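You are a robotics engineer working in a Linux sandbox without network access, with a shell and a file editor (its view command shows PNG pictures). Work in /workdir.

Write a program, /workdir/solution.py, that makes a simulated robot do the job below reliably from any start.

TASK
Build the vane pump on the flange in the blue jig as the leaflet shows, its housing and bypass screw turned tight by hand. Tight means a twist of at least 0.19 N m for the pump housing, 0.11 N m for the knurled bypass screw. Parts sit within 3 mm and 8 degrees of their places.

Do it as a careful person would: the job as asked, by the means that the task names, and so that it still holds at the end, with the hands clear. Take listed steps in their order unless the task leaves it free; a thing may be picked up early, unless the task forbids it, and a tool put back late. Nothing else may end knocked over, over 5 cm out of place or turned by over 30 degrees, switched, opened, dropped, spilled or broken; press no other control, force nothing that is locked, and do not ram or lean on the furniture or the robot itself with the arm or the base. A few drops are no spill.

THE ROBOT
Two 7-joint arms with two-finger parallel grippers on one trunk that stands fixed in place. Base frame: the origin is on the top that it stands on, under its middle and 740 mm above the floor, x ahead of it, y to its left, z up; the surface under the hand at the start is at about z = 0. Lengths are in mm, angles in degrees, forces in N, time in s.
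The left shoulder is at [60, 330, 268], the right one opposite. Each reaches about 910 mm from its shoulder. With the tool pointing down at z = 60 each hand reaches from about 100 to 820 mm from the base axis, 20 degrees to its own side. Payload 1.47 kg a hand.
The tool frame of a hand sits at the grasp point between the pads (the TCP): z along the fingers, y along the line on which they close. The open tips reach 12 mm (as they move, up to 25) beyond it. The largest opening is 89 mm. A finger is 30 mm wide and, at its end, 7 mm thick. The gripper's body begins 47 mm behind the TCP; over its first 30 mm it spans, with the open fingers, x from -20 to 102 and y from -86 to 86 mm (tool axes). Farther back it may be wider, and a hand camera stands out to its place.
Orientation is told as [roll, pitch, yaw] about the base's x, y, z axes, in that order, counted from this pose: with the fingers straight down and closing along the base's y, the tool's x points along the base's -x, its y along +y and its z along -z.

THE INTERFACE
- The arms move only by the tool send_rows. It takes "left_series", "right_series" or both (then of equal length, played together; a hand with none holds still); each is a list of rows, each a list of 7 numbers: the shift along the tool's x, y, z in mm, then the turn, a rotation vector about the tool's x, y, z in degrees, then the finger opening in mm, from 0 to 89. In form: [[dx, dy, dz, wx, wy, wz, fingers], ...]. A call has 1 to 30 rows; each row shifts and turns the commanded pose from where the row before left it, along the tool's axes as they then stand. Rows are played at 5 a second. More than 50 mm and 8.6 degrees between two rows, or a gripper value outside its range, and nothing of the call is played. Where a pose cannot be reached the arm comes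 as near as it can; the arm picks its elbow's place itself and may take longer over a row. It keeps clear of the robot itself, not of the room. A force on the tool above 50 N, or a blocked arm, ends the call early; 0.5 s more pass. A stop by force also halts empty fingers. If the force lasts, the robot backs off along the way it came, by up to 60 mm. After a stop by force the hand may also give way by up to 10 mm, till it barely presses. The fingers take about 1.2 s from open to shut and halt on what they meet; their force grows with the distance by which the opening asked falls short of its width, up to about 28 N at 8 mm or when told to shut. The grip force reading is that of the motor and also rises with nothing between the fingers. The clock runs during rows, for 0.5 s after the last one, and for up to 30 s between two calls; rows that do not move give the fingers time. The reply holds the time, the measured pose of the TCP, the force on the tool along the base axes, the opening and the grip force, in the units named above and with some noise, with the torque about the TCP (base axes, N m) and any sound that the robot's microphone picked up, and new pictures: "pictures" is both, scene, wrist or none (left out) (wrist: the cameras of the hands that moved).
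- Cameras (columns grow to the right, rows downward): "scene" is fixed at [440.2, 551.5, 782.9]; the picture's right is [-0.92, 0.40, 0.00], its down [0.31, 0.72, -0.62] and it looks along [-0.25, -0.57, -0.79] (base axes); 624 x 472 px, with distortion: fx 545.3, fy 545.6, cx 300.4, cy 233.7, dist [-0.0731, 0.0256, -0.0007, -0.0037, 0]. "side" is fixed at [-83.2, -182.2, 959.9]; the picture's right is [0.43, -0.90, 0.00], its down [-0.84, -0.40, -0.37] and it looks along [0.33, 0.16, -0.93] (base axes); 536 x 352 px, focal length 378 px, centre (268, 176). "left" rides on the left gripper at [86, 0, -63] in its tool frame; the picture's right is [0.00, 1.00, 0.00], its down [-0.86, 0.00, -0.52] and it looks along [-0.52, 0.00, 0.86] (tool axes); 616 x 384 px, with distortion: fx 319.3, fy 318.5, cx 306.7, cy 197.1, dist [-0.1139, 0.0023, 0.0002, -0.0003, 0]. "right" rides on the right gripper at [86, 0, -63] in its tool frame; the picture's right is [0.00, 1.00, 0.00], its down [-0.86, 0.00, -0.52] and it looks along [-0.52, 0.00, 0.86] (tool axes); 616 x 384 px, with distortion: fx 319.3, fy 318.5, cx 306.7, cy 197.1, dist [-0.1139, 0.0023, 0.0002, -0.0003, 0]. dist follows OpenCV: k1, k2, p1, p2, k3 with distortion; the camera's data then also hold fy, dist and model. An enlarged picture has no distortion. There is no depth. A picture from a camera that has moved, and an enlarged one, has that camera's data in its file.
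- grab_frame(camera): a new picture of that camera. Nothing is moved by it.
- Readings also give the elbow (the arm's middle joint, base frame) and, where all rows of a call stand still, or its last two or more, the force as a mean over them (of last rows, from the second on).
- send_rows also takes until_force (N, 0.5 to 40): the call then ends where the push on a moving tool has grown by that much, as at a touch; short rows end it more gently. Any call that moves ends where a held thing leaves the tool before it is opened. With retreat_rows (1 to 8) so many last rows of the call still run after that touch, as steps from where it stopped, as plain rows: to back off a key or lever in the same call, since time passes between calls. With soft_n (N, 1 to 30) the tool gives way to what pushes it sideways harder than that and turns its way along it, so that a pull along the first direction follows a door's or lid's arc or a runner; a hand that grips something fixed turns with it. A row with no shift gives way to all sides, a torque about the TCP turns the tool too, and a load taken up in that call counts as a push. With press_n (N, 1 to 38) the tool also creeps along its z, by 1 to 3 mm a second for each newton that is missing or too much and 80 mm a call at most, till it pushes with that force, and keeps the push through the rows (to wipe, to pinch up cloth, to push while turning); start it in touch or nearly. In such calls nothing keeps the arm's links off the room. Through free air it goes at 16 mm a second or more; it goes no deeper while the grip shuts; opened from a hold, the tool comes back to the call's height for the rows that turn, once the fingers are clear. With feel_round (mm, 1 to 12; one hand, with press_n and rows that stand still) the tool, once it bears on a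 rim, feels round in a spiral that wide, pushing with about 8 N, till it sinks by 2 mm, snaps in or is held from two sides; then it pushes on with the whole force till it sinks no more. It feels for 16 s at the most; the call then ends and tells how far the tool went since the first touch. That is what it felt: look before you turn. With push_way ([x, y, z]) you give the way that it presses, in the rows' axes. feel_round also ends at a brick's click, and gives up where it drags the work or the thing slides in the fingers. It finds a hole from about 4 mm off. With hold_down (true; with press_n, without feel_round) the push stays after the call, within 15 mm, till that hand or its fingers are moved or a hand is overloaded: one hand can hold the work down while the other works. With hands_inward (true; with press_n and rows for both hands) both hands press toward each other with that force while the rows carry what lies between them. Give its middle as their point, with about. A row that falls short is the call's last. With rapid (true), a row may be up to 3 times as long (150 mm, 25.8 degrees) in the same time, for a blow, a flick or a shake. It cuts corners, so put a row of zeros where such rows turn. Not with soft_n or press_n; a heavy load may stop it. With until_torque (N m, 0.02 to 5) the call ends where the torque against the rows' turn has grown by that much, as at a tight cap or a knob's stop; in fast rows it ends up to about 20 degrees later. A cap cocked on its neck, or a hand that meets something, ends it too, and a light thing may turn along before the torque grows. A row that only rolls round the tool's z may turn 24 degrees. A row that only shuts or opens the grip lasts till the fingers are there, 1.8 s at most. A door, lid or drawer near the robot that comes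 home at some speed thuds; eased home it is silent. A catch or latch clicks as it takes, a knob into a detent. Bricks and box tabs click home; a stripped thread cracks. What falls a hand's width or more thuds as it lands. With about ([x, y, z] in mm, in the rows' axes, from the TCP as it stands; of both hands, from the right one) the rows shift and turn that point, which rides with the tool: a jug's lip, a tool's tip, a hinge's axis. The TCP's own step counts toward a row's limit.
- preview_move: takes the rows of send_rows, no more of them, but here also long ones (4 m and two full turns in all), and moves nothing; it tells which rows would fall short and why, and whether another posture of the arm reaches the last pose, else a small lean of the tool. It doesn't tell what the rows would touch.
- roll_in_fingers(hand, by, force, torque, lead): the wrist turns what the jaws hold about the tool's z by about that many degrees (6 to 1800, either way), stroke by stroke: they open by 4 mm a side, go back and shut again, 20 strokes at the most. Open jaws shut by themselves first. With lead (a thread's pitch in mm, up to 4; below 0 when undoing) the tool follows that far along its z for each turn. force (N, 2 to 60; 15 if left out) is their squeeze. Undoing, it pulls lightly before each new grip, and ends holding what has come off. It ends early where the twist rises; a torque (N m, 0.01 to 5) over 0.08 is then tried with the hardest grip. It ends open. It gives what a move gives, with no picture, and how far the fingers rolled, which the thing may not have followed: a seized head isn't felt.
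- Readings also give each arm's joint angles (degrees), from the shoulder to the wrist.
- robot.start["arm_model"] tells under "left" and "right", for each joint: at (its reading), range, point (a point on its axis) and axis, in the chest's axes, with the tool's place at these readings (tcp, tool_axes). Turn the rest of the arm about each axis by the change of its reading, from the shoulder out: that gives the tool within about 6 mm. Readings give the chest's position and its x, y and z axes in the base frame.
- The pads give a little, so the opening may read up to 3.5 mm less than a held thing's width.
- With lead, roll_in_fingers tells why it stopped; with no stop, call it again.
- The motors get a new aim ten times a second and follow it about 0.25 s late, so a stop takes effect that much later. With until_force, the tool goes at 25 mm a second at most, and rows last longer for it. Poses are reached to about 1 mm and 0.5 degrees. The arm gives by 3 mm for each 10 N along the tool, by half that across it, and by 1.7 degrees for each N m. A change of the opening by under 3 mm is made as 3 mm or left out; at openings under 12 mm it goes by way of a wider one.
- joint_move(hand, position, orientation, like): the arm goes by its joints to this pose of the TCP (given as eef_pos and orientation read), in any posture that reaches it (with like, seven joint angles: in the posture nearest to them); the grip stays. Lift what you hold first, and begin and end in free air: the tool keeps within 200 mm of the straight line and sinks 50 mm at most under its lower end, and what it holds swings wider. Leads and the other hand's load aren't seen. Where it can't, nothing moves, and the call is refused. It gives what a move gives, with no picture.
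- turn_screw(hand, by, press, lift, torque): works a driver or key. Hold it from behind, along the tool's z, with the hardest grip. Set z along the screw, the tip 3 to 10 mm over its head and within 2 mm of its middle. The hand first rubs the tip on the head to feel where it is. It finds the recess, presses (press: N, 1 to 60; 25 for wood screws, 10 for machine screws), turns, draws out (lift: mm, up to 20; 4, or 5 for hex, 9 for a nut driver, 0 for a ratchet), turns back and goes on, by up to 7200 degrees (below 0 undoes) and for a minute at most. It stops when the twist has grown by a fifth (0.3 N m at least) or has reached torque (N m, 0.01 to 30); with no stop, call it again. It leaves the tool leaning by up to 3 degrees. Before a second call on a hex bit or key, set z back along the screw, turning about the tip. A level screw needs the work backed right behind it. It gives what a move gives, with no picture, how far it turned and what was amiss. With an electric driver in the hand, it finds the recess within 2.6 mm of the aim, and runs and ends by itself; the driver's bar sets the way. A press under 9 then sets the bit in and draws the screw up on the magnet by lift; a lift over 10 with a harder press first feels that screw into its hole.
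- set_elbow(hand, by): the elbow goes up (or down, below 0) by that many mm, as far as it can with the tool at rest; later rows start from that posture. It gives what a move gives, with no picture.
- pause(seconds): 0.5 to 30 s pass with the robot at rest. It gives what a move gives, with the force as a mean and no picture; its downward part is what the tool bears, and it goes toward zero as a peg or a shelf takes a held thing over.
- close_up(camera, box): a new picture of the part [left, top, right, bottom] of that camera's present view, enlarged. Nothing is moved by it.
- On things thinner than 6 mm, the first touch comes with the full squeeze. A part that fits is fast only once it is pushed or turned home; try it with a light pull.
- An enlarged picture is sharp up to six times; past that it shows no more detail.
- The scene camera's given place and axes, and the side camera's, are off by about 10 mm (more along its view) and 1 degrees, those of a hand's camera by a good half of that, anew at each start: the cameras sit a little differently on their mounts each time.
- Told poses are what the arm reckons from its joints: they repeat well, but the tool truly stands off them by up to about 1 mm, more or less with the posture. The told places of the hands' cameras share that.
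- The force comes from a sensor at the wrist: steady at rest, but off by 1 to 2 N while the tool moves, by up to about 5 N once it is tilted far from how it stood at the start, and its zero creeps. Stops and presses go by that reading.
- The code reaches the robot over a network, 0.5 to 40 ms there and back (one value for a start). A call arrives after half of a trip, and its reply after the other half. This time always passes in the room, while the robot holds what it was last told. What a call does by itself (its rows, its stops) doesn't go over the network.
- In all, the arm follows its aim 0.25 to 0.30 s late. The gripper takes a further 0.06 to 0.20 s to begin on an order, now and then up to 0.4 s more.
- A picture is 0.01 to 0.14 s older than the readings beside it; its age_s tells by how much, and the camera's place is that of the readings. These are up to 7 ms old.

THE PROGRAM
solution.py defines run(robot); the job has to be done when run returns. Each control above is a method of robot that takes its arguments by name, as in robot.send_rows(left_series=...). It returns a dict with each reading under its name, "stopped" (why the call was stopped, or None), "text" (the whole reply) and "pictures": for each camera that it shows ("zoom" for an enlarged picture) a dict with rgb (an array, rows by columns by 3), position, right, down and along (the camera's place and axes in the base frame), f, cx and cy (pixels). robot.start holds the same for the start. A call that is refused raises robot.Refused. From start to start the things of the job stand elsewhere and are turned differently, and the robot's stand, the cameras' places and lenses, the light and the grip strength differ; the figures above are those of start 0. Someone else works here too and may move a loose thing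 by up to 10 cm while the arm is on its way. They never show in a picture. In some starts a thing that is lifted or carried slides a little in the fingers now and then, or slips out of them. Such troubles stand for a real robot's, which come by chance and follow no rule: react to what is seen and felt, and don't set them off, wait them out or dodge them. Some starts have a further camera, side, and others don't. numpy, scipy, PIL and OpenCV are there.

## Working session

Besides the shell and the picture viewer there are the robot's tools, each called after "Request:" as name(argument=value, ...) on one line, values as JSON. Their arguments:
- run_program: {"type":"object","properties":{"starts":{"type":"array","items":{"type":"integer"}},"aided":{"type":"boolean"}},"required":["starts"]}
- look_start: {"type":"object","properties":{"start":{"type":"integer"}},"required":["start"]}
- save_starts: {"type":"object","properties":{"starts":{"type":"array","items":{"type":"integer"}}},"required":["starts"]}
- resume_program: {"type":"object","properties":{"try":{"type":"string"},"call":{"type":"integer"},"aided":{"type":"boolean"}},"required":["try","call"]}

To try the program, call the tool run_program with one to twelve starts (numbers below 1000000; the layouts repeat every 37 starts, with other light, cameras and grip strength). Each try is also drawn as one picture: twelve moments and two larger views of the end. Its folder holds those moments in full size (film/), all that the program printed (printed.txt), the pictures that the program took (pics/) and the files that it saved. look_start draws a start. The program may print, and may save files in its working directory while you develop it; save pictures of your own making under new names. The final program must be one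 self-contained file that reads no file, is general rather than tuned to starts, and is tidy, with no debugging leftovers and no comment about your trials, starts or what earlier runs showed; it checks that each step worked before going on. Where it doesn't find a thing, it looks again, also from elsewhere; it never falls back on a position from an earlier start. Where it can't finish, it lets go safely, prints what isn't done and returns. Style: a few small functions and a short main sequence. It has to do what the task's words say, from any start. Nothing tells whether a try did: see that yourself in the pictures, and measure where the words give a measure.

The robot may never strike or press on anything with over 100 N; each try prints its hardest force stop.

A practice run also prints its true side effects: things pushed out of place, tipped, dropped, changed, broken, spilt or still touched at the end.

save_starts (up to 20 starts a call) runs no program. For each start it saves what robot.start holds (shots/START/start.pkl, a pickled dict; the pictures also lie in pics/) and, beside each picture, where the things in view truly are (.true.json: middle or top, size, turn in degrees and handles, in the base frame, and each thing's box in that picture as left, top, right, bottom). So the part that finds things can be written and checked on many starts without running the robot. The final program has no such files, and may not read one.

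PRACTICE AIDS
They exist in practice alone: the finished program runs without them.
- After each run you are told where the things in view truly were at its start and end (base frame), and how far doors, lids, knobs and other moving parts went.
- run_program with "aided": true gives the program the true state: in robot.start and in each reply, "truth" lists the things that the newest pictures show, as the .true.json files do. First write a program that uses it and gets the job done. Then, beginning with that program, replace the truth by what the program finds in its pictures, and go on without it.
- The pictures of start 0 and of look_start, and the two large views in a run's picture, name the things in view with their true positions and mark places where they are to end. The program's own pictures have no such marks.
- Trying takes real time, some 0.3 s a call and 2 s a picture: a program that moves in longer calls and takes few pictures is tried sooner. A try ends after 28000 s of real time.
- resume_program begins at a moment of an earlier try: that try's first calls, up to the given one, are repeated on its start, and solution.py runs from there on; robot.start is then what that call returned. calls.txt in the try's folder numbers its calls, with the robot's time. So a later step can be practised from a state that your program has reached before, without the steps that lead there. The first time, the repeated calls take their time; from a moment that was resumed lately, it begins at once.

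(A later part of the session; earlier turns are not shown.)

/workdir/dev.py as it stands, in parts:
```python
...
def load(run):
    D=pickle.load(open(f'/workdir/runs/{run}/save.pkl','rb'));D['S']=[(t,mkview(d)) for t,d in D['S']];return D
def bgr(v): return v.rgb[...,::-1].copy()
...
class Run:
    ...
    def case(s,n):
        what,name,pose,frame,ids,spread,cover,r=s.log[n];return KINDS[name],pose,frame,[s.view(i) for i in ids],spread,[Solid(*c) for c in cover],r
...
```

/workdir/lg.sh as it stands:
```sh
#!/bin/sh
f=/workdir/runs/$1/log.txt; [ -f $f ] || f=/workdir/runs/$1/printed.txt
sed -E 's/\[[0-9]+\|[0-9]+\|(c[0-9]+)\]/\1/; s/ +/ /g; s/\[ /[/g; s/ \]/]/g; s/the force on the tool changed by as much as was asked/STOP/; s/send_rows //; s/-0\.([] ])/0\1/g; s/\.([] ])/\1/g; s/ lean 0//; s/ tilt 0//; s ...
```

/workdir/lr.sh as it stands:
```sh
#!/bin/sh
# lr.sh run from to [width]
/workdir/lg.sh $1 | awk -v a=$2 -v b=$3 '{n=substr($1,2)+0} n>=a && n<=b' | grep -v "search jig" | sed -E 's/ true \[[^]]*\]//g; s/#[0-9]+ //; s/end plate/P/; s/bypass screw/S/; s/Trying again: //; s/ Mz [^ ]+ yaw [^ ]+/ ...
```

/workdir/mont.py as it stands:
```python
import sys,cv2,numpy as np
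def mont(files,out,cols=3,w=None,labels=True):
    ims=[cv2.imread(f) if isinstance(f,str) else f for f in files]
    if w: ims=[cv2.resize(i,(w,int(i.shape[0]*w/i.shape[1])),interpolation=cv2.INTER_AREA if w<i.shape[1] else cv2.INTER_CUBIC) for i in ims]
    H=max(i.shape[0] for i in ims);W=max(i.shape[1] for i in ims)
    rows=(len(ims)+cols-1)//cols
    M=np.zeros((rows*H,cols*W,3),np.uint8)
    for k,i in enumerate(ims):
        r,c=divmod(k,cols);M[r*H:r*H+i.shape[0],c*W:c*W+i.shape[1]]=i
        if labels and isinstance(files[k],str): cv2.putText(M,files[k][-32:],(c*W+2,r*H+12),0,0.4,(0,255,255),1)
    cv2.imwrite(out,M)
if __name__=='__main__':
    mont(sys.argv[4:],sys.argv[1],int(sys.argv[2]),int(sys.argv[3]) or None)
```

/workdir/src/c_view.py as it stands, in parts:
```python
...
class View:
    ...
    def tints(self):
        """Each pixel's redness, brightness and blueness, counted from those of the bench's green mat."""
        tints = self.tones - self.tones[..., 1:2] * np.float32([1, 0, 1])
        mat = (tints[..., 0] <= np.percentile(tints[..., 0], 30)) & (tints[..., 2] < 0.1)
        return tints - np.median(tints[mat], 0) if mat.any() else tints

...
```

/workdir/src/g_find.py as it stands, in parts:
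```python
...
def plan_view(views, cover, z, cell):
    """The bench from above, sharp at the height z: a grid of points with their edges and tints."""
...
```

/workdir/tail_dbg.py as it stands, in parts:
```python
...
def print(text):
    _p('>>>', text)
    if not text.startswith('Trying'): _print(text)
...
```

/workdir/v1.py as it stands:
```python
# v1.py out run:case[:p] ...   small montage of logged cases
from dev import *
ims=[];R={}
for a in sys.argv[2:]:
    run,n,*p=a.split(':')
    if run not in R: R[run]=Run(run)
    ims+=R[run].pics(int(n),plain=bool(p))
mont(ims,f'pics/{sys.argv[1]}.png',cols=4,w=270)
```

```bash
cd /workdir && ./lr.sh 034_start22 204 232 130; echo; ./lr.sh 034_start22 380 610 130 | grep -v "recognise S.* 0\.[012]"; echo; grep -v "search\|recognise" runs/034_start19/log.txt | grep -i "force\b\|50\b.*N\|above" | cut -c1-250 | grep -v "until_force': 12" | head
```

```text
c206  [141 -174 128] F [-0 0 0] w 0 the held thing left the tool 
c207 >>> the vane is not between the fingers
c214 recognise vane 2 [148 -171 14] 0.49 [149 -175 21] lean 27 err [1 -1 -0] yaw -4 tilt 28
c214 GRIP vane right slant 0 yaw -161
c214 >>> the right arm cannot reach [145 -189 44]
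c219 recognise vane 2 [149 -175 14] 0.39 [148 -174 21] lean 26 err [0 -0 -0] yaw -3 tilt 28
c219 GRIP vane right slant 0 yaw -160
c219 >>> the right arm cannot reach [145 -188 45]
c224 recognise vane 2 [148 -174 14] 0.47 [149 -174 22] lean 26 err [1 -0 0] yaw -3 tilt 28
c224 GRIP vane right slant 0 yaw -160
c224 >>> the right arm cannot reach [145 -188 45]
c229 recognise vane 2 [149 -174 14] 0.40 [148 -174 22] lean 27 err [0 -0 0] yaw -6 tilt 28
c229 GRIP vane right slant 15 yaw -156
c232 search vane 0.51 [-0 0 0 0 0 5] [148 -174 22] lean 27 err [0 -0 0] tilt 28

c383 'until_torque': 0.28 [249 129 82] F [0 0 -0] w 66 the torque grew by the amount asked 
c386 search housing 0.68 [0 0 -3 0 0 5] [249 130 68] err [-1 0 0] yaw 1
c386 GRIP S right slant 70 yaw -69
c391 search S 0.53 [-0 -0 0 0 0 -1] [202 -157 20] lean 90 err [0 0 0] yaw -1 tilt 90
c398 search S 0.59 [-0 1 -0 0 -0 4] [267 38 82] lean 71 err [0 -0 1] yaw -2 tilt 70
c402 UF12 [263 40 57] F [-2 -1 -1] w 24 STOP 
c403 'feel_round': 3 [262 36 53] F [-2 -1 0] w 12 the held thing left the tool 
c404 UF12 [262 36 54] F [-2 -1 -0] w 12 None 
c405 >>> the S is not between the fingers
c413 search S 0.14 [-0 -1 7 0 0 -12] [248 58 46] err [278 -232 34] yaw 6 tilt 90
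c420 search S 0.09 [1 1 -14 0 0 17] [252 58 24] err [282 -231 12] yaw 7 tilt 90
c431 scan S 2 0.74@435,-66 0.57@477,50 0.49@322,220 0.43@312,-164
c483 scan S 8 1.24@-27,274 0.35@-15,-696 0.32@196,198 0.31@302,196
c492 recognise S 2 [-27 274 0] 0.46 [-31 291 11] lean 90 err [-1 1 -0] tilt 90
c492 GRIP S left slant 55 yaw 71
c492 refused joint_move  [-37 273 129] [0 -35 71] [107 -40 22 167 20 88 3]
c493 refused joint_move  [-37 273 129] [0 -35 71] [107 -40 22 167 20 88 3]
c494 refused joint_move  [-37 273 129] [0 -35 71] [107 -40 22 167 20 88 3]
c494 refused joint_move  [-28 276 132] [-4 -32 65] [111 -45 24 167 17 89 2]
c495 refused joint_move  [-37 273 129] [0 -35 71] [107 -40 22 167 20 88 3]
c496 refused joint_move  [-37 273 129] [0 -35 71] [107 -40 22 167 20 88 3]
c496 >>> the left arm has no free way
c506 refused joint_move  [-57 287 126] [0 -2 8] [-33 -72 95 78 70 88 -119]
c507 refused joint_move  [-57 287 126] [0 -2 8] [-33 -72 95 78 70 88 -119]
c508 refused joint_move  [-57 287 126] [0 -2 8] [-33 -72 95 78 70 88 -119]
c508 refused joint_move  [330 107 708] [57 -19 -52] [-58 -55 38 67 65 85 -114]
c508 refused joint_move  [158 289 463] [30 -20 -20] [-43 -63 64 71 61 86 -114]
c508 refused joint_move  [40 312 326] [16 -19 -4] [-35 -67 77 72 60 87 -113]
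c508 refused joint_move  [136 228 661] [47 51 -1] [-38 -13 85 71 74 84 -96]
c508 refused joint_move  [-28 304 432] [24 16 -3] [-33 -42 88 73 66 86 -104]
c508 refused joint_move  [-67 304 307] [14 -1 2] [-30 -57 89 73 62 87 -109]
c508 refused joint_move  [243 253 537] [38 -35 -26] [-44 -61 62 73 49 75 -120]
c508 refused joint_move  [85 313 362] [19 -26 -5] [-36 -66 76 74 53 81 -116]
c510 recognise S 2 [-31 291 0] 0.48 [-32 289 17] lean 90 err [-2 -0 5] tilt 90
c510 GRIP S left slant 55 yaw 71
c518 search S 0.40 [-1 -3 0 0 0 -0] [-33 285 17] lean 90 err [-3 -4 5] tilt 90
c520 >>> the left hand was held up
c523 refused joint_move  [-57 275 126] [0 -2 25] [132 -28 15 161 -171 -49 165]
c524 refused joint_move  [-57 275 126] [0 -2 25] [132 -28 15 161 -171 -49 165]
c525 refused joint_move  [-57 275 126] [0 -2 25] [132 -28 15 161 -171 -49 165]
c526 refused joint_move  [-57 275 126] [0 -2 25] [132 -28 15 161 -171 -49 165]
c527 refused joint_move  [-57 275 126] [0 -2 25] [132 -28 15 161 -171 -49 165]
c529 refused joint_move  [-57 275 126] [0 -2 25] [132 -28 15 161 -171 -49 165]
c530 refused joint_move  [-57 275 126] [0 -2 25] [132 -28 15 161 -171 -49 165]
c531 refused joint_move  [-57 275 126] [0 -2 25] [132 -28 15 161 -171 -49 165]
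c532 refused joint_move  [-57 275 126] [0 -2 25] [132 -28 15 161 -171 -49 165]
c533 refused joint_move  [-57 275 126] [0 -2 25] [132 -28 15 161 -171 -49 165]
c533 refused joint_move  [-71 284 124] [2 0 25] [126 -30 19 162 -164 -48 157]
c535 refused joint_move  [-199 52 501] [-109 40 -24] [125 -57 21 156 -109 40 77]
c538 refused joint_move  [-57 275 126] [0 -2 25] [132 -28 15 161 -171 -49 165]
c539 refused joint_move  [-57 275 126] [0 -2 25] [132 -28 15 161 -171 -49 165]
c540 refused joint_move  [-57 275 126] [0 -2 25] [132 -28 15 161 -171 -49 165]
c541 refused joint_move  [-57 275 126] [0 -2 25] [132 -28 15 161 -171 -49 165]
c542 refused joint_move  [-57 275 126] [0 -2 25] [132 -28 15 161 -171 -49 165]
c542 refused joint_move  [-65 277 126] [1 0 25] [125 -30 19 162 -166 -48 157]
c546 refused joint_move  [-57 275 126] [0 -2 25] [132 -28 15 161 -171 -49 165]
c547 refused joint_move  [-57 275 126] [0 -2 25] [132 -28 15 161 -171 -49 165]
c548 refused joint_move  [-57 275 126] [0 -2 25] [132 -28 15 161 -171 -49 165]
c549 refused joint_move  [-57 275 126] [0 -2 25] [132 -28 15 161 -171 -49 165]
c549 refused joint_move  [-71 279 125] [2 1 25] [125 -30 19 162 -164 -48 156]
c554 recognise S 2 [-33 285 0] 0.58 [-30 292 12] lean 90 err [-0 2 0] yaw -1 tilt 90
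c554 GRIP S left slant 55 yaw 70
c556 search S 0.58 [-0 -0 0 0 0 0] [-31 291 12] lean 90 err [-1 1 0] tilt 90
c558 >>> the left hand was held up
c569 refused joint_move  [-57 287 126] [0 -2 8] [-33 -72 95 78 70 88 -119]
c570 refused joint_move  [-57 287 126] [0 -2 8] [-33 -72 95 78 70 88 -119]
c571 refused joint_move  [-57 287 126] [0 -2 8] [-33 -72 95 78 70 88 -119]
c571 refused joint_move  [329 107 709] [57 -19 -52] [-58 -55 38 67 65 85 -114]
c571 refused joint_move  [158 288 463] [30 -20 -20] [-43 -63 64 71 61 86 -113]
c571 refused joint_move  [41 312 326] [16 -19 -5] [-35 -67 77 73 59 87 -113]
c571 refused joint_move  [136 228 660] [46 51 -2] [-38 -13 85 71 74 84 -96]
c571 refused joint_move  [-27 304 431] [24 16 -3] [-33 -42 88 73 66 86 -104]
c571 refused joint_move  [-67 303 306] [14 -1 1] [-30 -57 89 74 62 86 -108]
c571 refused joint_move  [243 252 537] [38 -35 -27] [-44 -61 62 73 49 75 -120]
c571 refused joint_move  [86 312 361] [19 -26 -6] [-36 -66 76 74 53 81 -116]
c573 recognise S 2 [-31 291 0] 0.50 [-32 289 17] lean 90 err [-2 -0 5] tilt 90
c573 GRIP S left slant 55 yaw 79
c580 refused joint_move  [-236 381 607] [143 62 37] [36 -99 58 123 -89 125 28]
c587 search S 0.41 [-2 -1 0 0 0 1] [-34 287 17] lean 90 err [-4 -2 5] yaw 2 tilt 90
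c589 >>> the left hand was held up
c599 recognise S 2 [-34 287 0] 0.51 [-31 292 9] lean 90 err [-1 2 -2] tilt 90
c599 GRIP S left slant 40 yaw -109
c603 search S 0.53 [0 -2 0 0 0 -0] [-31 289 9] lean 90 err [-1 -0 -2] yaw -1 tilt 90
c605 >>> the left hand was held up

[150|212|c63]  #17 scan bypass screw 8 0.67@258,320 0.61@416,469 0.60@532,448 0.59@-116,-64
[638|1043|c250]   refused joint_move it found no way there; nothing [314. 163. 159.] [  0.  -0. 132.] [ 99.  25. -42. 102.  19.  60.  98.]
[900|1344|c381]    joint_move {} [644.3 378.7 164.8] F [-0.4  0.3 -0.3] Mz 0.0 yaw -66.8 w 76.0 the force on the tool passed its limit at 50 N (the readings are from after the stop) 
```

```bash
cd /workdir && grep -i "leaflet\|calibrate\|bins" runs/034_start19/log.txt | cut -c1-170; ./lr.sh 034_start19 55 130 130 | grep -v "refused" | head -30;  ./lr.sh 034_start19 340 400 130 | head -30; sed -n 381,384p runs/034_start19/calls.txt | cut -c1-250
```

```text
[66|64|c32]  calibrate right [-1.9 -6.5  4.8 -0.1 -0.2 -0.1] [300.3 178.4] -90.1
[92|92|c43]  calibrate left [-2.9  4.1 -6.5  0.5 -0.2 -0.5] [299.5 182. ] -89.8
[92|96|c43]  #3 scan leaflet 8 0.62@-21,-257 0.59@342,-371 0.52@408,271 0.51@111,-563
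[92|96|c43]  #4 search leaflet 0.28 [ 8.2  5.7  0.   0.   0.  -0.7] [ 527.2 -674.3  132.5] lean 0 err [ -67.8 -906.3   -0.5] yaw 98 tilt 0 true [ 76. 912. 133.]
[92|96|c43]  #5 search leaflet 0.15 [-7.1  3.8 -0.   0.  -0.   1.3] [683.8 213.2 132.5] lean 0 err [ 88.8 -18.8  -0.5] yaw 89 tilt 0 true [-97.9   4.9 133. ]
[92|97|c43]  #6 search leaflet 0.09 [ 5.7 -1.8  0.  -0.   0.  -1.6] [ 659.7 -198.8  132.5] lean 0 err [  64.7 -430.8   -0.5] yaw 97 tilt 0 true [-64.9 428.1 133. ]
[92|101|c43] bins [(array([ 580.5, -333.5]), array([46.5, 85.5])), (array([516. , 146.5]), array([45. , 64.5])), (array([546. , 341.5]), array([45. , 61.5]))]
c55 recognise P 2 [415 158 0] 0.73 [414 158 5] err [0 2 0] yaw 0
c55 scan cam ring 8 1.11@298,324 0.57@398,79 0.54@316,-150 0.46@20,-484
c59 recognise cam ring 2 [298 323 8] 0.67 [298 322 19] err [-0 1 0] yaw -0
c59 scan rotor 8 1.05@400,79 0.56@315,-149 0.52@423,-689 0.51@12,-515
c63 recognise rotor 2 [400 79 0] 0.73 [399 79 11] err [-0 2 0] yaw 0
c63 scan S 8 0.67@258,320 0.61@416,469 0.60@532,448 0.59@-116,-64
c67 recognise S 2 [258 320 8] 0.16 [269 319 18] lean 90 err [-51 466 -1] yaw -14 tilt 90
c71 recognise S 2 [415 469 8] 0.16 [412 479 23] lean 90 err [91 626 3] yaw -6 tilt 90
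c75 recognise S 2 [532 448 0] 0.09 [546 427 13] lean 90 err [225 574 -6] tilt 90
c88 recognise S 2 [-115 -63 0] 0.12 [-129 -51 12] lean 72 err [-450 95 -7] yaw -2 tilt 90
c100 recognise S 2 [342 326 8] 0.18 [335 317 20] lean 110 err [14 464 0] yaw 8 tilt 90
c111 recognise S 2 [-108 -225 0] 0.09 [-118 -228 15] lean 59 err [-439 -81 -4] yaw 10 tilt 90
c111 GRIP P left slant 0 yaw 153
c111 >>> the right arm has no free way
c121 recognise P 2 [414 158 0] 0.71 [414 154 5] err [0 -1 0] yaw -0
c121 GRIP P left slant 0 yaw -12
c126 search P 0.75 [-1 3 0 0 0 0] [413 158 5] err [-0 2 0]
c351 'until_torque': 0.28 [299 180 81] F [-1 1 0] w 66 the torque grew by the amount asked 
c355 'until_torque': 0.28 [300 181 81] F [-0 -0 -0] w 66 the torque grew by the amount asked 
c358 search housing 0.61 [-0 0 -3 0 0 0] [299 182 68] err [-0 2 0]
c379 scan S 8 0.85@675,290 0.79@554,421 0.69@315,-152 0.64@710,-323
c381 joint_move  [644 378 164] F [-0 0 -0] w 76 the force on the tool passed its limit at 50 N (the readings are from after the st
c387 recognise S 2 [675 290 0] 0.02 [681 297 25] lean 74 err [360 444 5] yaw 2 tilt 90
c392 recognise S 2 [553 421 0] 0.01 [536 424 18] lean 41 err [215 571 -1] yaw 3 tilt 90
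c398 recognise S 2 [315 -152 8] 0.55 [321 -148 20] lean 90 err [0 -1 0] yaw -1 tilt 90
c398 GRIP S right slant 40 yaw -54
c400 search S 0.39 [-0 1 0 0 0 0] [321 -147 20] lean 90 err [0 -0 0] yaw -1 tilt 90
381 900.3 s joint_move
382 903.6 s joint_move
383 906.8 s joint_move
384 906.8 s close_up
```

```bash
cd /workdir && cat > t31.py <<'EOF'
from dev import *
R=Run(sys.argv[1]);K,_,_,V,_,cover,r=R.case(3)
mont([bgr(v) for v in V],'pics/m49.png',cols=4,w=300)
EOF
python t31.py 034_start19; for d in runs/03[0-4]* runs/027*; do echo -n "${d#runs/}: "; grep "search leaflet" $d/log.txt | sed -E 's/.*leaflet ([0-9.]+) .*err (\[[^]]*\]).*/\1 \2/; s/\.[0-9]?([] ])/\1/2g; s/  +/ /g' | sort -r | head -2 | tr '\n' ' '; echo; done | awk '{print}' | cut -c1-70 | paste - - 
```

```text
030_start13: 0.58 [ 2.6 2 -0] 0.27 [ 25.5 -281 -0] 	030_start16: 0.59 [ 1.7 -0 -0] 0.36 [ -81. -844 -0] 
030_start2: 0.60 [ 2.5 2 -0] 	030_start21: 0.62 [ 1.6 1 -0] 0.34 [ -76.8 -929 -0] 
030_start27: 0.54 [ 2.9 2 -0] 	030_start28: 0.66 [ 0.5 -0 -0] 
030_start29: 0.55 [ 1.1 -1 -0] 0.28 [ 44.4 898 -0] 	030_start33: 0.63 [ 0.5 -0 -0] 
031_start21: 0.43 [ 2.4 -0 -0] 0.19 [ -77.2 -930 -0] 	031_start28: 0.57 [ 0.6 -1 -0] 
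032_start13: 0.37 [ 1.4 3 -0] 	032_start16: 0.38 [ 2. -1 -0] 0.16 [ 19.8 -353 -0] 
032_start2: [90|105|c43] #6 search leaflet -0.03 [ 8.6 4 -0 0 0 2] [ 6	032_start21: 0.41 [ 2.1 2 -0] 0.20 [ -79.6 -927 -0] 
032_start27: 0.51 [ 1.9 0 -0] 0.22 [ -52.5 -769 -0] 	032_start28: 0.37 [ 0.6 -1 -0] 
032_start29: 0.29 [ 0.7 -0 -0] 0.09 [ 44.4 -416 -0] 	032_start33: 0.48 [ 0.5 -0 -0] 
033_start13: 0.57 [ 2.1 2 -0] 	033_start16: 0.56 [ 1.1 -1 -0] 
033_start2: 0.55 [ 2.4 3 -0] 0.27 [ -52.9 -840 -0] 	033_start28: 0.61 [ 0.7 0 -0] 0.22 [ -71.2 -817 -0] 
034_start14: 0.53 [ 2.4 3 -0] 0.22 [ -3.8 -260 -0] 	034_start15: 0.67 [ 1.9 -0 -0] 
034_start17: 0.55 [ 1.8 0 -0] 	034_start19: 0.28 [ -67.8 -906 -0] 0.15 [ 88.8 -18 -0] 
034_start20: 0.64 [ 1.2 0 -0] 	034_start22: 0.59 [-0.2 -0 -0] 0.21 [ -52.4 -858 -0] 
034_start23: 0.62 [ 1.3 -3 -0] 	034_start24: 0.67 [ 0.8 1 -0] 0.19 [ 102.2 -342 -0] 
027_start0: 0.68 [ 2.1 -0 -0] 0.18 [ 90.6 -351 -0] 	027_start1: 0.62 [ 1. 0 -0] 0.27 [ 30.8 895 -0] 
027_start10: 0.45 [ 4.5 0 -0] 0.29 [ 30.4 -411 -0] 	027_start11: 0.57 [ 1.9 0 -0] 
027_start12: 0.68 [ 2.5 0 -0] 0.24 [-20.8 276 -0] 	027_start3: 0.58 [ 2.4 -2 -0] 0.26 [ 47.4 -415 -0] 
027_start4: 0.51 [-2. -0 -0] 	027_start7: 0.58 [ 2. -2 -0] 
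```

View /workdir/pics/m49.png

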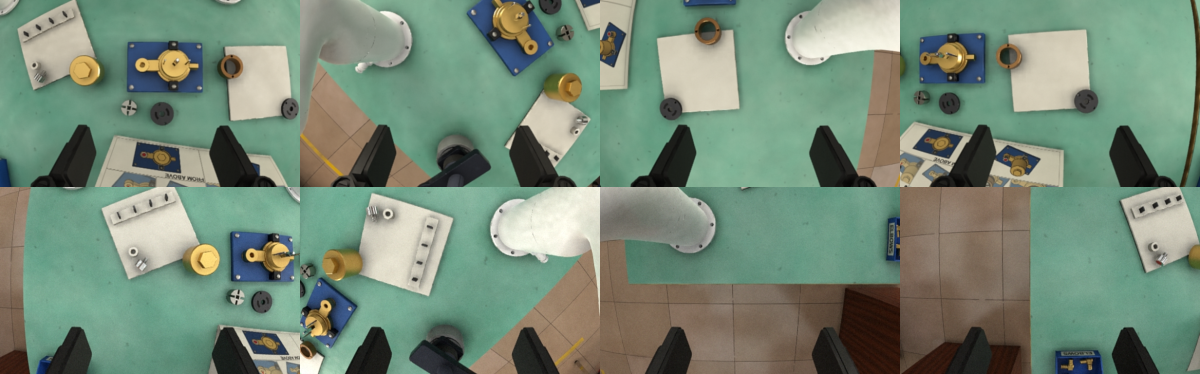

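```bash
cd /workdir && grep "recognise bypass" runs/034_start14/log.txt | grep "\[ 35[0-9]" | cut -c1-160; n=$(grep "recognise bypass" runs/034_start14/log.txt | grep "2 \[ 35[0-9]" | grep -o "#[0-9]*" | head -1 | tr -d '#'); m=$(grep "c398.*search bypass" runs/034_start22/log.txt | grep -o "#[0-9]*" | head -1 | tr -d '#');  k=$(grep "c554.*recognise bypass" runs/034_start22/log.txt | grep -o "#[0-9]*" | head -1 | tr -d '#'); python v1.py m50 034_start14:$n:p 034_start23:68:p 034_start22:$m:p 034_start22:$m 034_start22:$k:p; grep "c39[0-9]\]\|c40[0-5]\]" runs/034_start22/log.txt | cut -c1-220
```

```text
[941|1226|c407]  #72 recognise bypass screw 2 [ 357.  -228.5    8. ] 0.31 [ 354.3 -237.5   20.1] lean 90 err [-1.7 12.5  0.1] yaw -0 tilt 90
[816|1077|c391]  #73 search bypass screw 0.53 [-0.3 -0.8 -0.   0.  -0.  -1. ] [ 202.6 -157.7   20.9] lean 90 err [0.6 0.3 0.9] yaw -1 tilt 90 true [-0.9 -1.1 -0.9]
[829|1090|c398]  #74 search bypass screw 0.59 [-0.3  1.1 -0.1  0.  -0.8  4.2] [267.9  38.8  82. ] lean 71 err [ 0.9 -0.2  1. ] yaw -2 tilt 70 true [-1.5  0.6  0.3]
[829|1090|c398]  #75 search bypass screw 0.61 [ -0.7   1.1  -0.6   0.2   0.1 -13.8] [268.1  38.6  81.4] lean 70 err [ 1.1 -0.4  0.4] yaw -9 tilt 70 true [-1.5  0.6  0.3]
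[829|1091|c399]  #76 search jig 0.71 [ 1. -0. -0.  0. -0.  0.] [251.5 130.2  42. ] lean 0 
[837|1100|c402]    send_rows {'until_force': 12} [263.   40.   57.9] F [-2.5 -1.6 -1.1] Mz -0.44 yaw -53.2 w 24.9 the force on the tool changed by as much as was asked 
[848|1112|c403]    send_rows {'feel_round': 3} [262.   36.5  53.2] F [-2.5 -1.5  0.9] Mz -0.45 yaw -56.3 w 12.7 the held thing left the tool 
[849|1113|c404]    send_rows {'until_force': 12} [262.   36.5  54.3] F [-2.7 -1.4 -0.4] Mz -0.48 yaw -56.3 w 12.7 None 
[850|1114|c405] >>> Trying again: the bypass screw is not between the fingers
```

View /workdir/pics/m50.png

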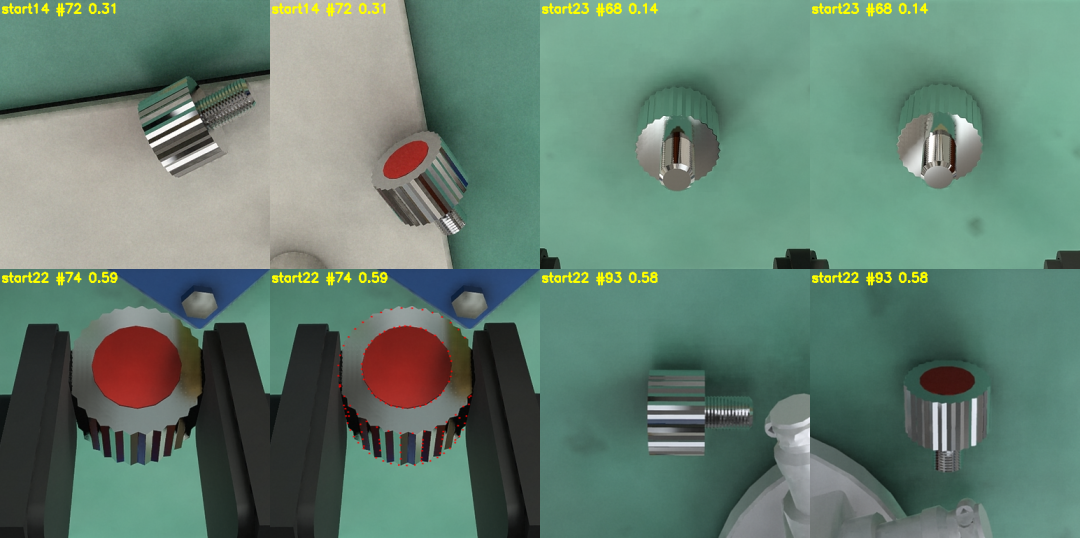

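```bash
cd /workdir && for d in runs/03[0-4]* runs/027*; do awk -v d=${d#runs/} '/GRIP bypass/{on=1; printf "\n%s %s %s:", d, $5,$7} on&&/search bypass/&&/lean [0-9]+ /{s=$0; sub(/.*screw /,"",s); sub(/.*err/,"",s); sub(/yaw.*/,"",s); e=s} on&&/until_force.: 12|feel_round/{s=$0; sub(/.*\} /,"",s); sub(/Mz.* w /,"w",s); sub(/the force on.*/,"STOP",s); sub(/it sank.*/,"sank",s); gsub(/  +/," ",s); gsub(/  +/," ",e); printf " %s %s |", e, substr(s,1,60); e=""} /until_torque.: 0.17/{on=0}' $d/log.txt; done | cut -c1-230
```

```text
032_start21 right 40:  [0.4 0.5 0.8]  [291.8 -8.8 62. ] F [-0.5 -1. 0.6] w24.8 STOP |  [291.5 -8.9 56.4] F [-1. -0.9 1.1] w24.3 sank |  [291.4 -9. 56.4] F [-0.7 -1. 1.5] w24.0 None  |
032_start27 right 40:
032_start27 right 40:  [-0.4 -0.5 1.2]  [267.6 49.9 62.2] F [ 0. -1.1 -2.4] w24.1 STOP |  [268.7 48.8 55.9] F [-6.1 10.7 -1.1] w24.1 None  |
032_start33 right 40:
032_start33 right 55:  [-0.4 -1.1 0.9]  [279.9 -93.5 58.6] F [-2.4 0.2 2.7] w24.8 STOP |  [272.4 -95.5 51.2] F [-0.9 0.4 3.6] w24.8 sank |  [272.4 -95.5 52.2] F [-1.2 0.2 2.4] w24.8 None  |
032_start33 right 0:  [ 0.6 -0.7 0.7]  [298.9 -93.5 66.8] F [-0.4 0. -2.3] w24.4 None  |
033_start13 right 40:  [ 0.7 -1.5 1.7]  [ 304.5 -112.2 60.5] F [-0.2 -0.8 -0.4] w24.9 STOP |  [ 303.9 -111.4 55.6] F [-0.1 -0.5 1.7] w24.3 sank |  [ 303.9 -111.4 55.6] F [-0.1 -0.6 0.9] w24.3 None  |
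033_start28 right 70:
033_start28 right 40:
033_start28 right 40:  [-2.2 3.4 0.8]  [314.9 -4.4 57.4] F [-1.4 -0.8 -0.9] w23.9 None  |
034_start15 right 40:  [-0.8 -1.2 0.5]  [ 253.9 -111.1 59.6] F [-0.3 0.2 -0.7] w24.4 None  |
034_start17 right 40:  [-0.1 0.5 -0.4]  [ 316.7 -103.9 56.8] F [ 0. -0.1 -0.7] w24.9 None  |
034_start19 right 40:  [ 0.6 -0.6 0.3]  [291.3 88.6 58.2] F [-2. -0.6 0.6] w23.9 None  |
034_start20 right 70:
034_start20 right 70:  [0.4 0.2 0.6]  [311.3 -7. 59.3] F [ 1.7 -4.3 -0.1] w24.8 None  |
034_start22 right 70:  [ 1.1 -0.4 0.4]  [263. 40. 57.9] F [-2.5 -1.6 -1.1] w24.9 STOP |  [262. 36.5 53.2] F [-2.5 -1.5 0.9] w12.7 the held thing left |  [262. 36.5 54.3] F [-2.7 -1.4 -0.4] w12.7 None  |
034_start22 left 55:
034_start22 left 55:
034_start22 left 55:
034_start22 left 55:
034_start22 left 40:
034_start22 left 55:
034_start22 left 55:
034_start22 left 40:
034_start22 left 55:
034_start23 right 40:
034_start24 right 40:  [ 1.1 -0.3 1. ]  [ 304.5 -111.3 62.6] F [-0.2 -3.1 -0.7] w24.8 STOP |  [ 304.3 -112.3 56.9] F [ 0.6 -2.3 -0.6] w24.8 sank |  [ 304.3 -112.3 56.9] F [ 1.6 -2.5 -4.2] w24.8 None  |
027_start0 right 55:  [-0.4 0.3 0.2]  [261.5 -59. 58.9] F [ 1.2 0.2 -1.7] w24.8 STOP |  [262.4 -60.8 56.8] F [ 1.6 0. -0.7] w24.8 sank |  [262.5 -60.9 56.6] F [ 1.4 0. -0.6] w24.8 STOP |  [0.1 1.1 0.3]  [263. -59.6 57.1] F [ 1.1 -
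027_start10 right 40:
027_start10 right 90:
027_start10 left 55:  [ 0.4 1. -0.3]  [ 322.5 -189.4 54.2] F [ 0.4 -1.2 3.4] w24.8 None  |
027_start11 right 40:  [0.4 5.1 6.7]  [ 295.3 -111.6 55.2] F [-1.2 -1.3 -1.1] w24.8 None  |
027_start12 right 55:  [ 0.2 1.8 -1.1]  [ 268.5 -104.7 58.3] F [ 1.7 -3.2 0.5] w24.9 STOP |  [ 270.4 -105.4 55. ] F [ 2.1 -3.4 0.1] w24.9 sank |  [ 270.6 -105.4 54.8] F [ 1.2 -5.5 10.3] w24.9 None  |  [ 1.5 1.5 -0.1]  [ 270.3 -105
027_start3 right 55:  [1.2 2.3 0.1]  [301.4 -14.6 56.6] F [-0.3 -0.9 -0.6] w24.8 STOP |  [302.3 -17.9 52.7] F [ 0.4 -0.1 -1.6] w24.1 sank |  [302.3 -17.9 52.7] F [-0.9 -1.3 2.5] w24.1 None  |
027_start7 left 40:
027_start7 left 40:
027_start7 left 55:
027_start7 left 40:
027_start7 left 40:
027_start7 left 40:
027_start7 left 70:
027_start7 left 40:
027_start7 left 40:
027_start7 left 40:
027_start7 right 70:
027_start7 left 40:
027_start7 left 40:
027_start7 left 40:
027_start7 left 55:
027_start7 left 40:
027_start7 right 40:
027_start7 right 40:
027_start7 right 70:  [ 0.6 0.1 -0.3]  [308.3 -58.9 58.5] F [ 0.1 0.2 -0.6] w24.8 None  |
```

```bash
cd /workdir && sed -n 1,130p src/b_kin.py; cat > t32.py <<'EOF'
from dev import *
ims=[]
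for run in sys.argv[1:]:
    R=Run(run);n=next(n for n,l in enumerate(R.log) if l[0]=='scan' and l[1]=='bypass screw')
    K,_,_,V,a,cover,r=R.case(n);points,field,tints=plan_view(V,cover,20,1.5)
    t=next(np.array(t['centre']) for v in V for t in v.truth if t['name'].endswith('screw'))
    i,j=int((t[1]+800)/1.5),int((t[0]+150)/1.5)
    T=tints[i-30:i+30,j-30:j+30];rgb=np.exp(T+T[...,1:2]*[1,0,1]+[4.9,5.2,5.1])-30
    ims.append(cv2.resize(rgb.clip(0,255).astype(np.uint8)[...,::-1],None,fx=2,fy=2,interpolation=0))
mont(ims,'pics/m51.png',cols=8)
EOF
python t32.py $(cd runs; ls -d 034* 032*)
```

```text
# ---------------------------------------------------------------- the robot's shape and reach

Solid = namedtuple('Solid', 'pose half corner')
SIDES = {'left': 1, 'right': -1}
JOINT_LOW = np.array([-175, -116, -175, -3, -175, -95, -175])
JOINT_HIGH = np.array([175, 118, 175, 181, 175, 178, 175])
FINGERS_DOWN = spin('y', 180)
SEEDS = np.random.default_rng(0).uniform([-90, -100, -120, 40, -150, -20, -175], [170, 60, 120, 175, 150, 140, 175],
                                         (60, 7))
SEEDS = np.vstack([SEEDS, np.transpose(combinations([0, 90], -15, [-40, 40], 168, [-150, 150], -28, [-120, 0, 120]))])
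LINK_BALLS = [np.array(balls, float) for balls in (
    [(0, 0, z, 48) for z in range(-240, 1, 40)],
    [(0, 45, 0, 50), (0, 88, 0, 52), (0, 85, 55, 52), (0, 45, 110, 52), (0, 0, 150, 48), (0, 0, 195, 48)],
    [(-40, 0, -55, 48), (0, 0, 0, 50)],
    [(0, -75, 0, 48), (-35, -70, 45, 48), (-70, -35, 90, 48), (-77, 0, 135, 44), (-77, 0, 180, 42)],
    [(0, -8, -155, 42), (0, -40, -110, 34), (0, -52, -55, 35), (0, -48, 0, 39)],
    [(0, 8, 0, 45), (-40, 0, 0, 48), (-76, 0, -10, 46), (-76, 0, 35, 44), (-76, 0, 75, 42)])]


def block(pose, length, width, bottom, top, corner=0):
    return Solid(pose @ shift(z=(bottom + top) / 2), np.array([length, width, top - bottom]) / 2, corner)


def drum(pose, radius, bottom, top):
    return block(pose, 2 * radius, 2 * radius, bottom, top, radius)


def hull_points(solid):
    angle, level = combinations(np.radians(np.arange(10, 360, 20)), np.linspace(-1, 1, 7))
    ways = np.c_[np.cos(angle), np.sin(angle)]
    rim = np.sign(ways) * (solid.half[:2] - solid.corner) + ways * solid.corner
    return place_points(solid.pose, np.c_[rim, level * solid.half[2]])


ROOM = [block(HERE, 4000, 4000, -100, 0), block(shift(1250), 1000, 4000, 0, 2000)]
FIXED_SOLIDS = [drum(HERE, 52, 0, 60), drum(HERE, 40, 0, 100), block(shift(-15), 195, 64, 80, 115),
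                drum(shift(z=110) @ spin('y', -14), 24, 0, 640), drum(shift(-120), 70, 700, 1100),
                drum(shift(60, 330), 64, 0, 12), drum(shift(60, -330), 64, 0, 12),
                block(shift(0, 330), 80, 60, 0, 70), block(shift(0, -330), 80, 60, 0, 70)]
COLUMNS = [drum(shift(60, y), 50, 0, 320) for y in (330, -330)]


def gap_to_solids(balls, solids):
    """The least gap between each set of balls (x, y, z, radius) and the solids."""
    gap = np.full(balls.shape[:-2], 1000.0)
    for solid in solids:
        beyond = abs(place_points(inv(solid.pose), balls[..., :3])) - solid.half
        across = beyond[..., :2] + solid.corner
        across = norm(np.maximum(across, 0), axis=-1) + np.minimum(across.max(-1), 0) - solid.corner
        above = beyond[..., 2]
        distance = np.where((across > 0) & (above > 0), np.hypot(across, above), np.maximum(across, above))
        gap = np.minimum(gap, (distance - balls[..., 3]).min(-1))
    return gap


def gap_at(points, solids):
    return gap_to_solids(np.insert(points, 3, 0, axis=-1)[..., None, :], solids)


def solids_near(solids, point, distance):
    return [solid for solid in solids if gap_at(point, [solid]) < distance]


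def gap_between_balls(first, second):
    first, second = first[..., :, None, :], second[..., None, :, :]
    return (norm(first[..., :3] - second[..., :3], axis=-1) - first[..., 3] - second[..., 3]).min((-1, -2))


def place_balls(pose, balls):
    middles = place_points(pose, balls[:, :3])
    return np.concatenate([middles, np.broadcast_to(balls[:, 3:], middles.shape[:-1] + (1,))], -1)


def tip_reach(opening):
    """How far the finger tips stand beyond the TCP; the fingers swing on links."""
    return np.sqrt(54.8 ** 2 - (opening / 2 - 9) ** 2) - 29.3


def hand_balls(opening):
    tip, pad = tip_reach(opening), opening / 2
    half = [(x, pad + 3.5, tip - 3.5, 3.5) for x in (-12, -4, 4, 12)]
    half += [(x, pad + 7, tip - back, 7) for x in (-8, 8) for back in (17, 29, 42)]
    half += [(0, pad + 15, tip - 57, 13), (0, pad + 31, tip - 80, 13), (0, 29, -73, 27), (0, 15, -110, 36)]
    half += [(x, y, -55, 8) for x in (-16, 16) for y in (15, 45)]
    middle = [(0, 0, -73, 27), (0, 0, -145, 40), (97, 0, -82, 22), (65, 0, -110, 14), (-42, 0, -102, 27)]
    return np.vstack([half, np.array(half) * [1, -1, 1, 1], middle])


def link_frames(side, joints):
    """The frames of the six links and of the tool."""
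    sign = -SIDES[side]
    angle = np.moveaxis(joints * np.array([sign, 1, sign, 1, sign, 1, sign]), -1, 0)
    frames = [shift(60, -330 * sign, 268) @ spin('z', angle[0])]
    for link in (spin('y', angle[1]), spin('z', angle[2]) @ shift(52.5, 0, 293), spin('y', angle[3]),
                 shift(-77.5, 0, 342.5) @ spin('z', angle[4]), spin('y', angle[5]),
                 shift(-76, 0, 246.8) @ spin('z', angle[6] + 180)):
        frames.append(frames[-1] @ link)
    return frames


def link_balls(side, frames):
    return [place_balls(frame, balls * [1, -SIDES[side], 1, 1]) for frame, balls in zip(frames, LINK_BALLS)]


def jacobian(side, frames):
    """The tool's shift (in units of 300 mm) and turn for a turn of each joint."""
    axes = np.stack([frame[..., :3, 1] if k % 2 else -SIDES[side] * frame[..., :3, 2]
                     for k, frame in enumerate(frames)], -2)
    points = np.stack([frames[k][..., :3, 3] for k in (0, 0, 0, 3, 4, 4, 6)], -2)
    return np.swapaxes(np.concatenate([np.cross(axes, points[..., 6:, :] - points) / 300, axes], -1), -1, -2)


def solve_joints(side, pose, seeds):
    """The postures that the seeds lead to with the tool at the pose, and which of them got there."""
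    joints = np.array(seeds, float).reshape(-1, 7)
    for _ in range(30):
        frames = link_frames(side, joints)
        turn = Rotation.from_matrix(pose[:3, :3] @ np.swapaxes(frames[6][:, :3, :3], 1, 2)).as_rotvec()
        error = np.c_[(pose[:3, 3] - frames[6][:, :3, 3]) / 300, turn]
        if abs(error).max() < 1e-4:
            break
        rates = jacobian(side, frames)
        back = np.swapaxes(rates, 1, 2)
        step = np.degrees(back @ np.linalg.solve(rates @ back + 1e-3 * np.eye(6), error[..., None]))[..., 0]
        joints = np.clip(joints + step / np.maximum(1, abs(step).max(1, keepdims=True) / 25),
                         JOINT_LOW + 2, JOINT_HIGH - 2)
    return joints, norm(error, axis=1) < 1e-3
```

View /workdir/pics/m51.png

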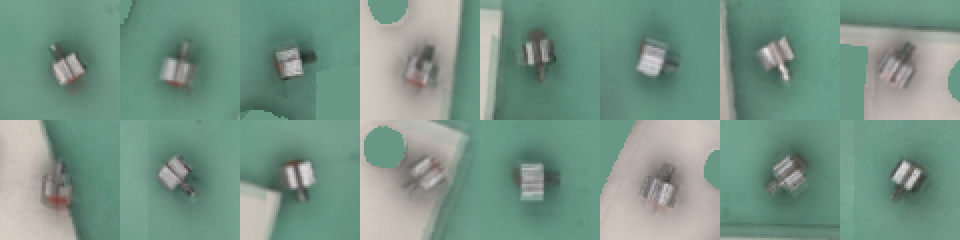

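```bash
cd /workdir && cat truth.py | head -30; cat t7.py | head -40; python - <<'EOF'
import glob,json,numpy as np
D=[]
for k in range(37):
    T={}
    for f in glob.glob(f'shots/{k}/pics/*.true.json'):
        d=json.load(open(f));d=d['things'] if isinstance(d,dict) else d
        for t in d: T[t['name']]=t
    if k==0: print(list(T), T['leaflet'])
    D.append([*T['leaflet']['centre'][:2],T['leaflet']['yaw']])
print(np.array(D).astype(int).T)
EOF
```

```text
import json,glob
def truth(k):
    out={}
    for f in glob.glob(f'/workdir/shots/{k}/pics/*.true.json'):
        for t in json.load(open(f))['things']: out[t['name'],tuple(t['centre'])]=t
    return list(out.values())
if __name__=='__main__':
  for k in range(37):
    ab={'carbon end plate':'P','slotted rotor':'Ro','cam ring':'Ri','pump housing':'H','knurled bypass screw':'S'}
    print(k,' '.join(f"{ab[t['name']]}{int(t['centre'][0])},{int(t['centre'][1])}"+(f"/{t['tilt']}" if t['tilt'] not in(0,90) else '') for t in truth(k) if t['name'] in ab))
from dev import *
from truth import truth
import json
def world(run):
    b=Bench();robot=FakeRobot(run);arms=[Arm(robot,s,b) for s in SIDES];arms[0].other,arms[1].other=arms[::-1]
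    v=View(robot.start['pictures']['scene']);m,spot=scan([v],[],JIG,[0])[0];c=(spot@shift(JIG_MIDDLE))[:2,3];c={0:(250,13),15:(300,-5),10:(300,-60),17:(300,-25)}.get(run,c)
    b.things.append(Thing(JIG,shift(c[0],c[1]+17.4)@spin('z',-90),True))
    T=truth(run)
    for t in T:
        c=t['centre']
        if t['name']=='leaflet': b.things.append(Thing(LEAFLET,shift(*c[:2])@spin('z',t['yaw']+90)))
        if t['name']=='kitting board':
            P=shift(*c[:2])@spin('z',t['yaw']+90);b.things.append(Thing(BOARD,P))
            if c[2]>10: b.things+=[Thing(RACK,P)]+[Thing(VANE,p) for p in P@POCKETS]
        for K in (PLATE,RING,ROTOR,HOUSING,SCREW):
            if t['name'].endswith(K.name): b.things.append(Thing(K,shift(*t['centre'][:2],8*(t['centre'][2]-(12 if K is SCREW else K.height/2)>2))@spin('z',t['yaw'])@(K.tilted(90) if K is SCREW else HERE)))
    return b,arms
def pick(arm,thing,g): out.append(f'RELAY t{180-lean(g):.0f}')
def sd(s,p): thing.pose=p
Arm.set_down=sd;import dev;dev.pick=pick
if __name__=='__main__':
  for run in eval(sys.argv[1]):
    b,arms=world(run);out=[]
    for step in STEPS:
        if not b.loose(step.kind): continue
        t0=time.time();thing=b.loose(step.kind)[0];seats=b.first(step.base).pose@free_seats(b,step)
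        try:
            goals=shift(z=step.drop)@seats;arm,g,s=choose_grip(arms,thing,goals,0) or lay_ready(arms,thing,goals,0);e=arm.posture_for([above(thing.pose@g,100),thing.pose@g])[1]
            gap=hand_gap(above(thing.pose@g,5),step.kind.span+PLAY,b.solids(thing)+COLUMNS)
            if e<.4 or gap<5 or step.kind is SCREW: out.append(f'{step.name[-5:]}:{arm.side[0]},t{180-lean(g):.0f},e{e:.1f},g{gap:.0f},{time.time()-t0:.0f}s')
        except Trouble as e: out.append(f'{step.name}:FAIL');s=0
        thing.pose,thing.fitted=seats[s],True
    print(run,b.first(JIG).pose[:2,3].round(),*out,flush=True)
['carbon end plate', 'slotted rotor', 'cam ring', 'carbon vane', 'pump housing', 'knurled bypass screw', 'leaflet', 'kitting board', 'brass elbow'] {'name': 'leaflet', 'centre': [513.0, -60.0, 133.0], 'size': [420.0, 193.0, 265.0], 'yaw': -91.0, 'tilt': 0, 'foot_top_z': [0.0, 265.0], 'box': [-38, 115, 345, 365]}Traceback (most recent call last):
  File "<stdin>", line 9, in <module>
KeyError: 'leaflet'
```

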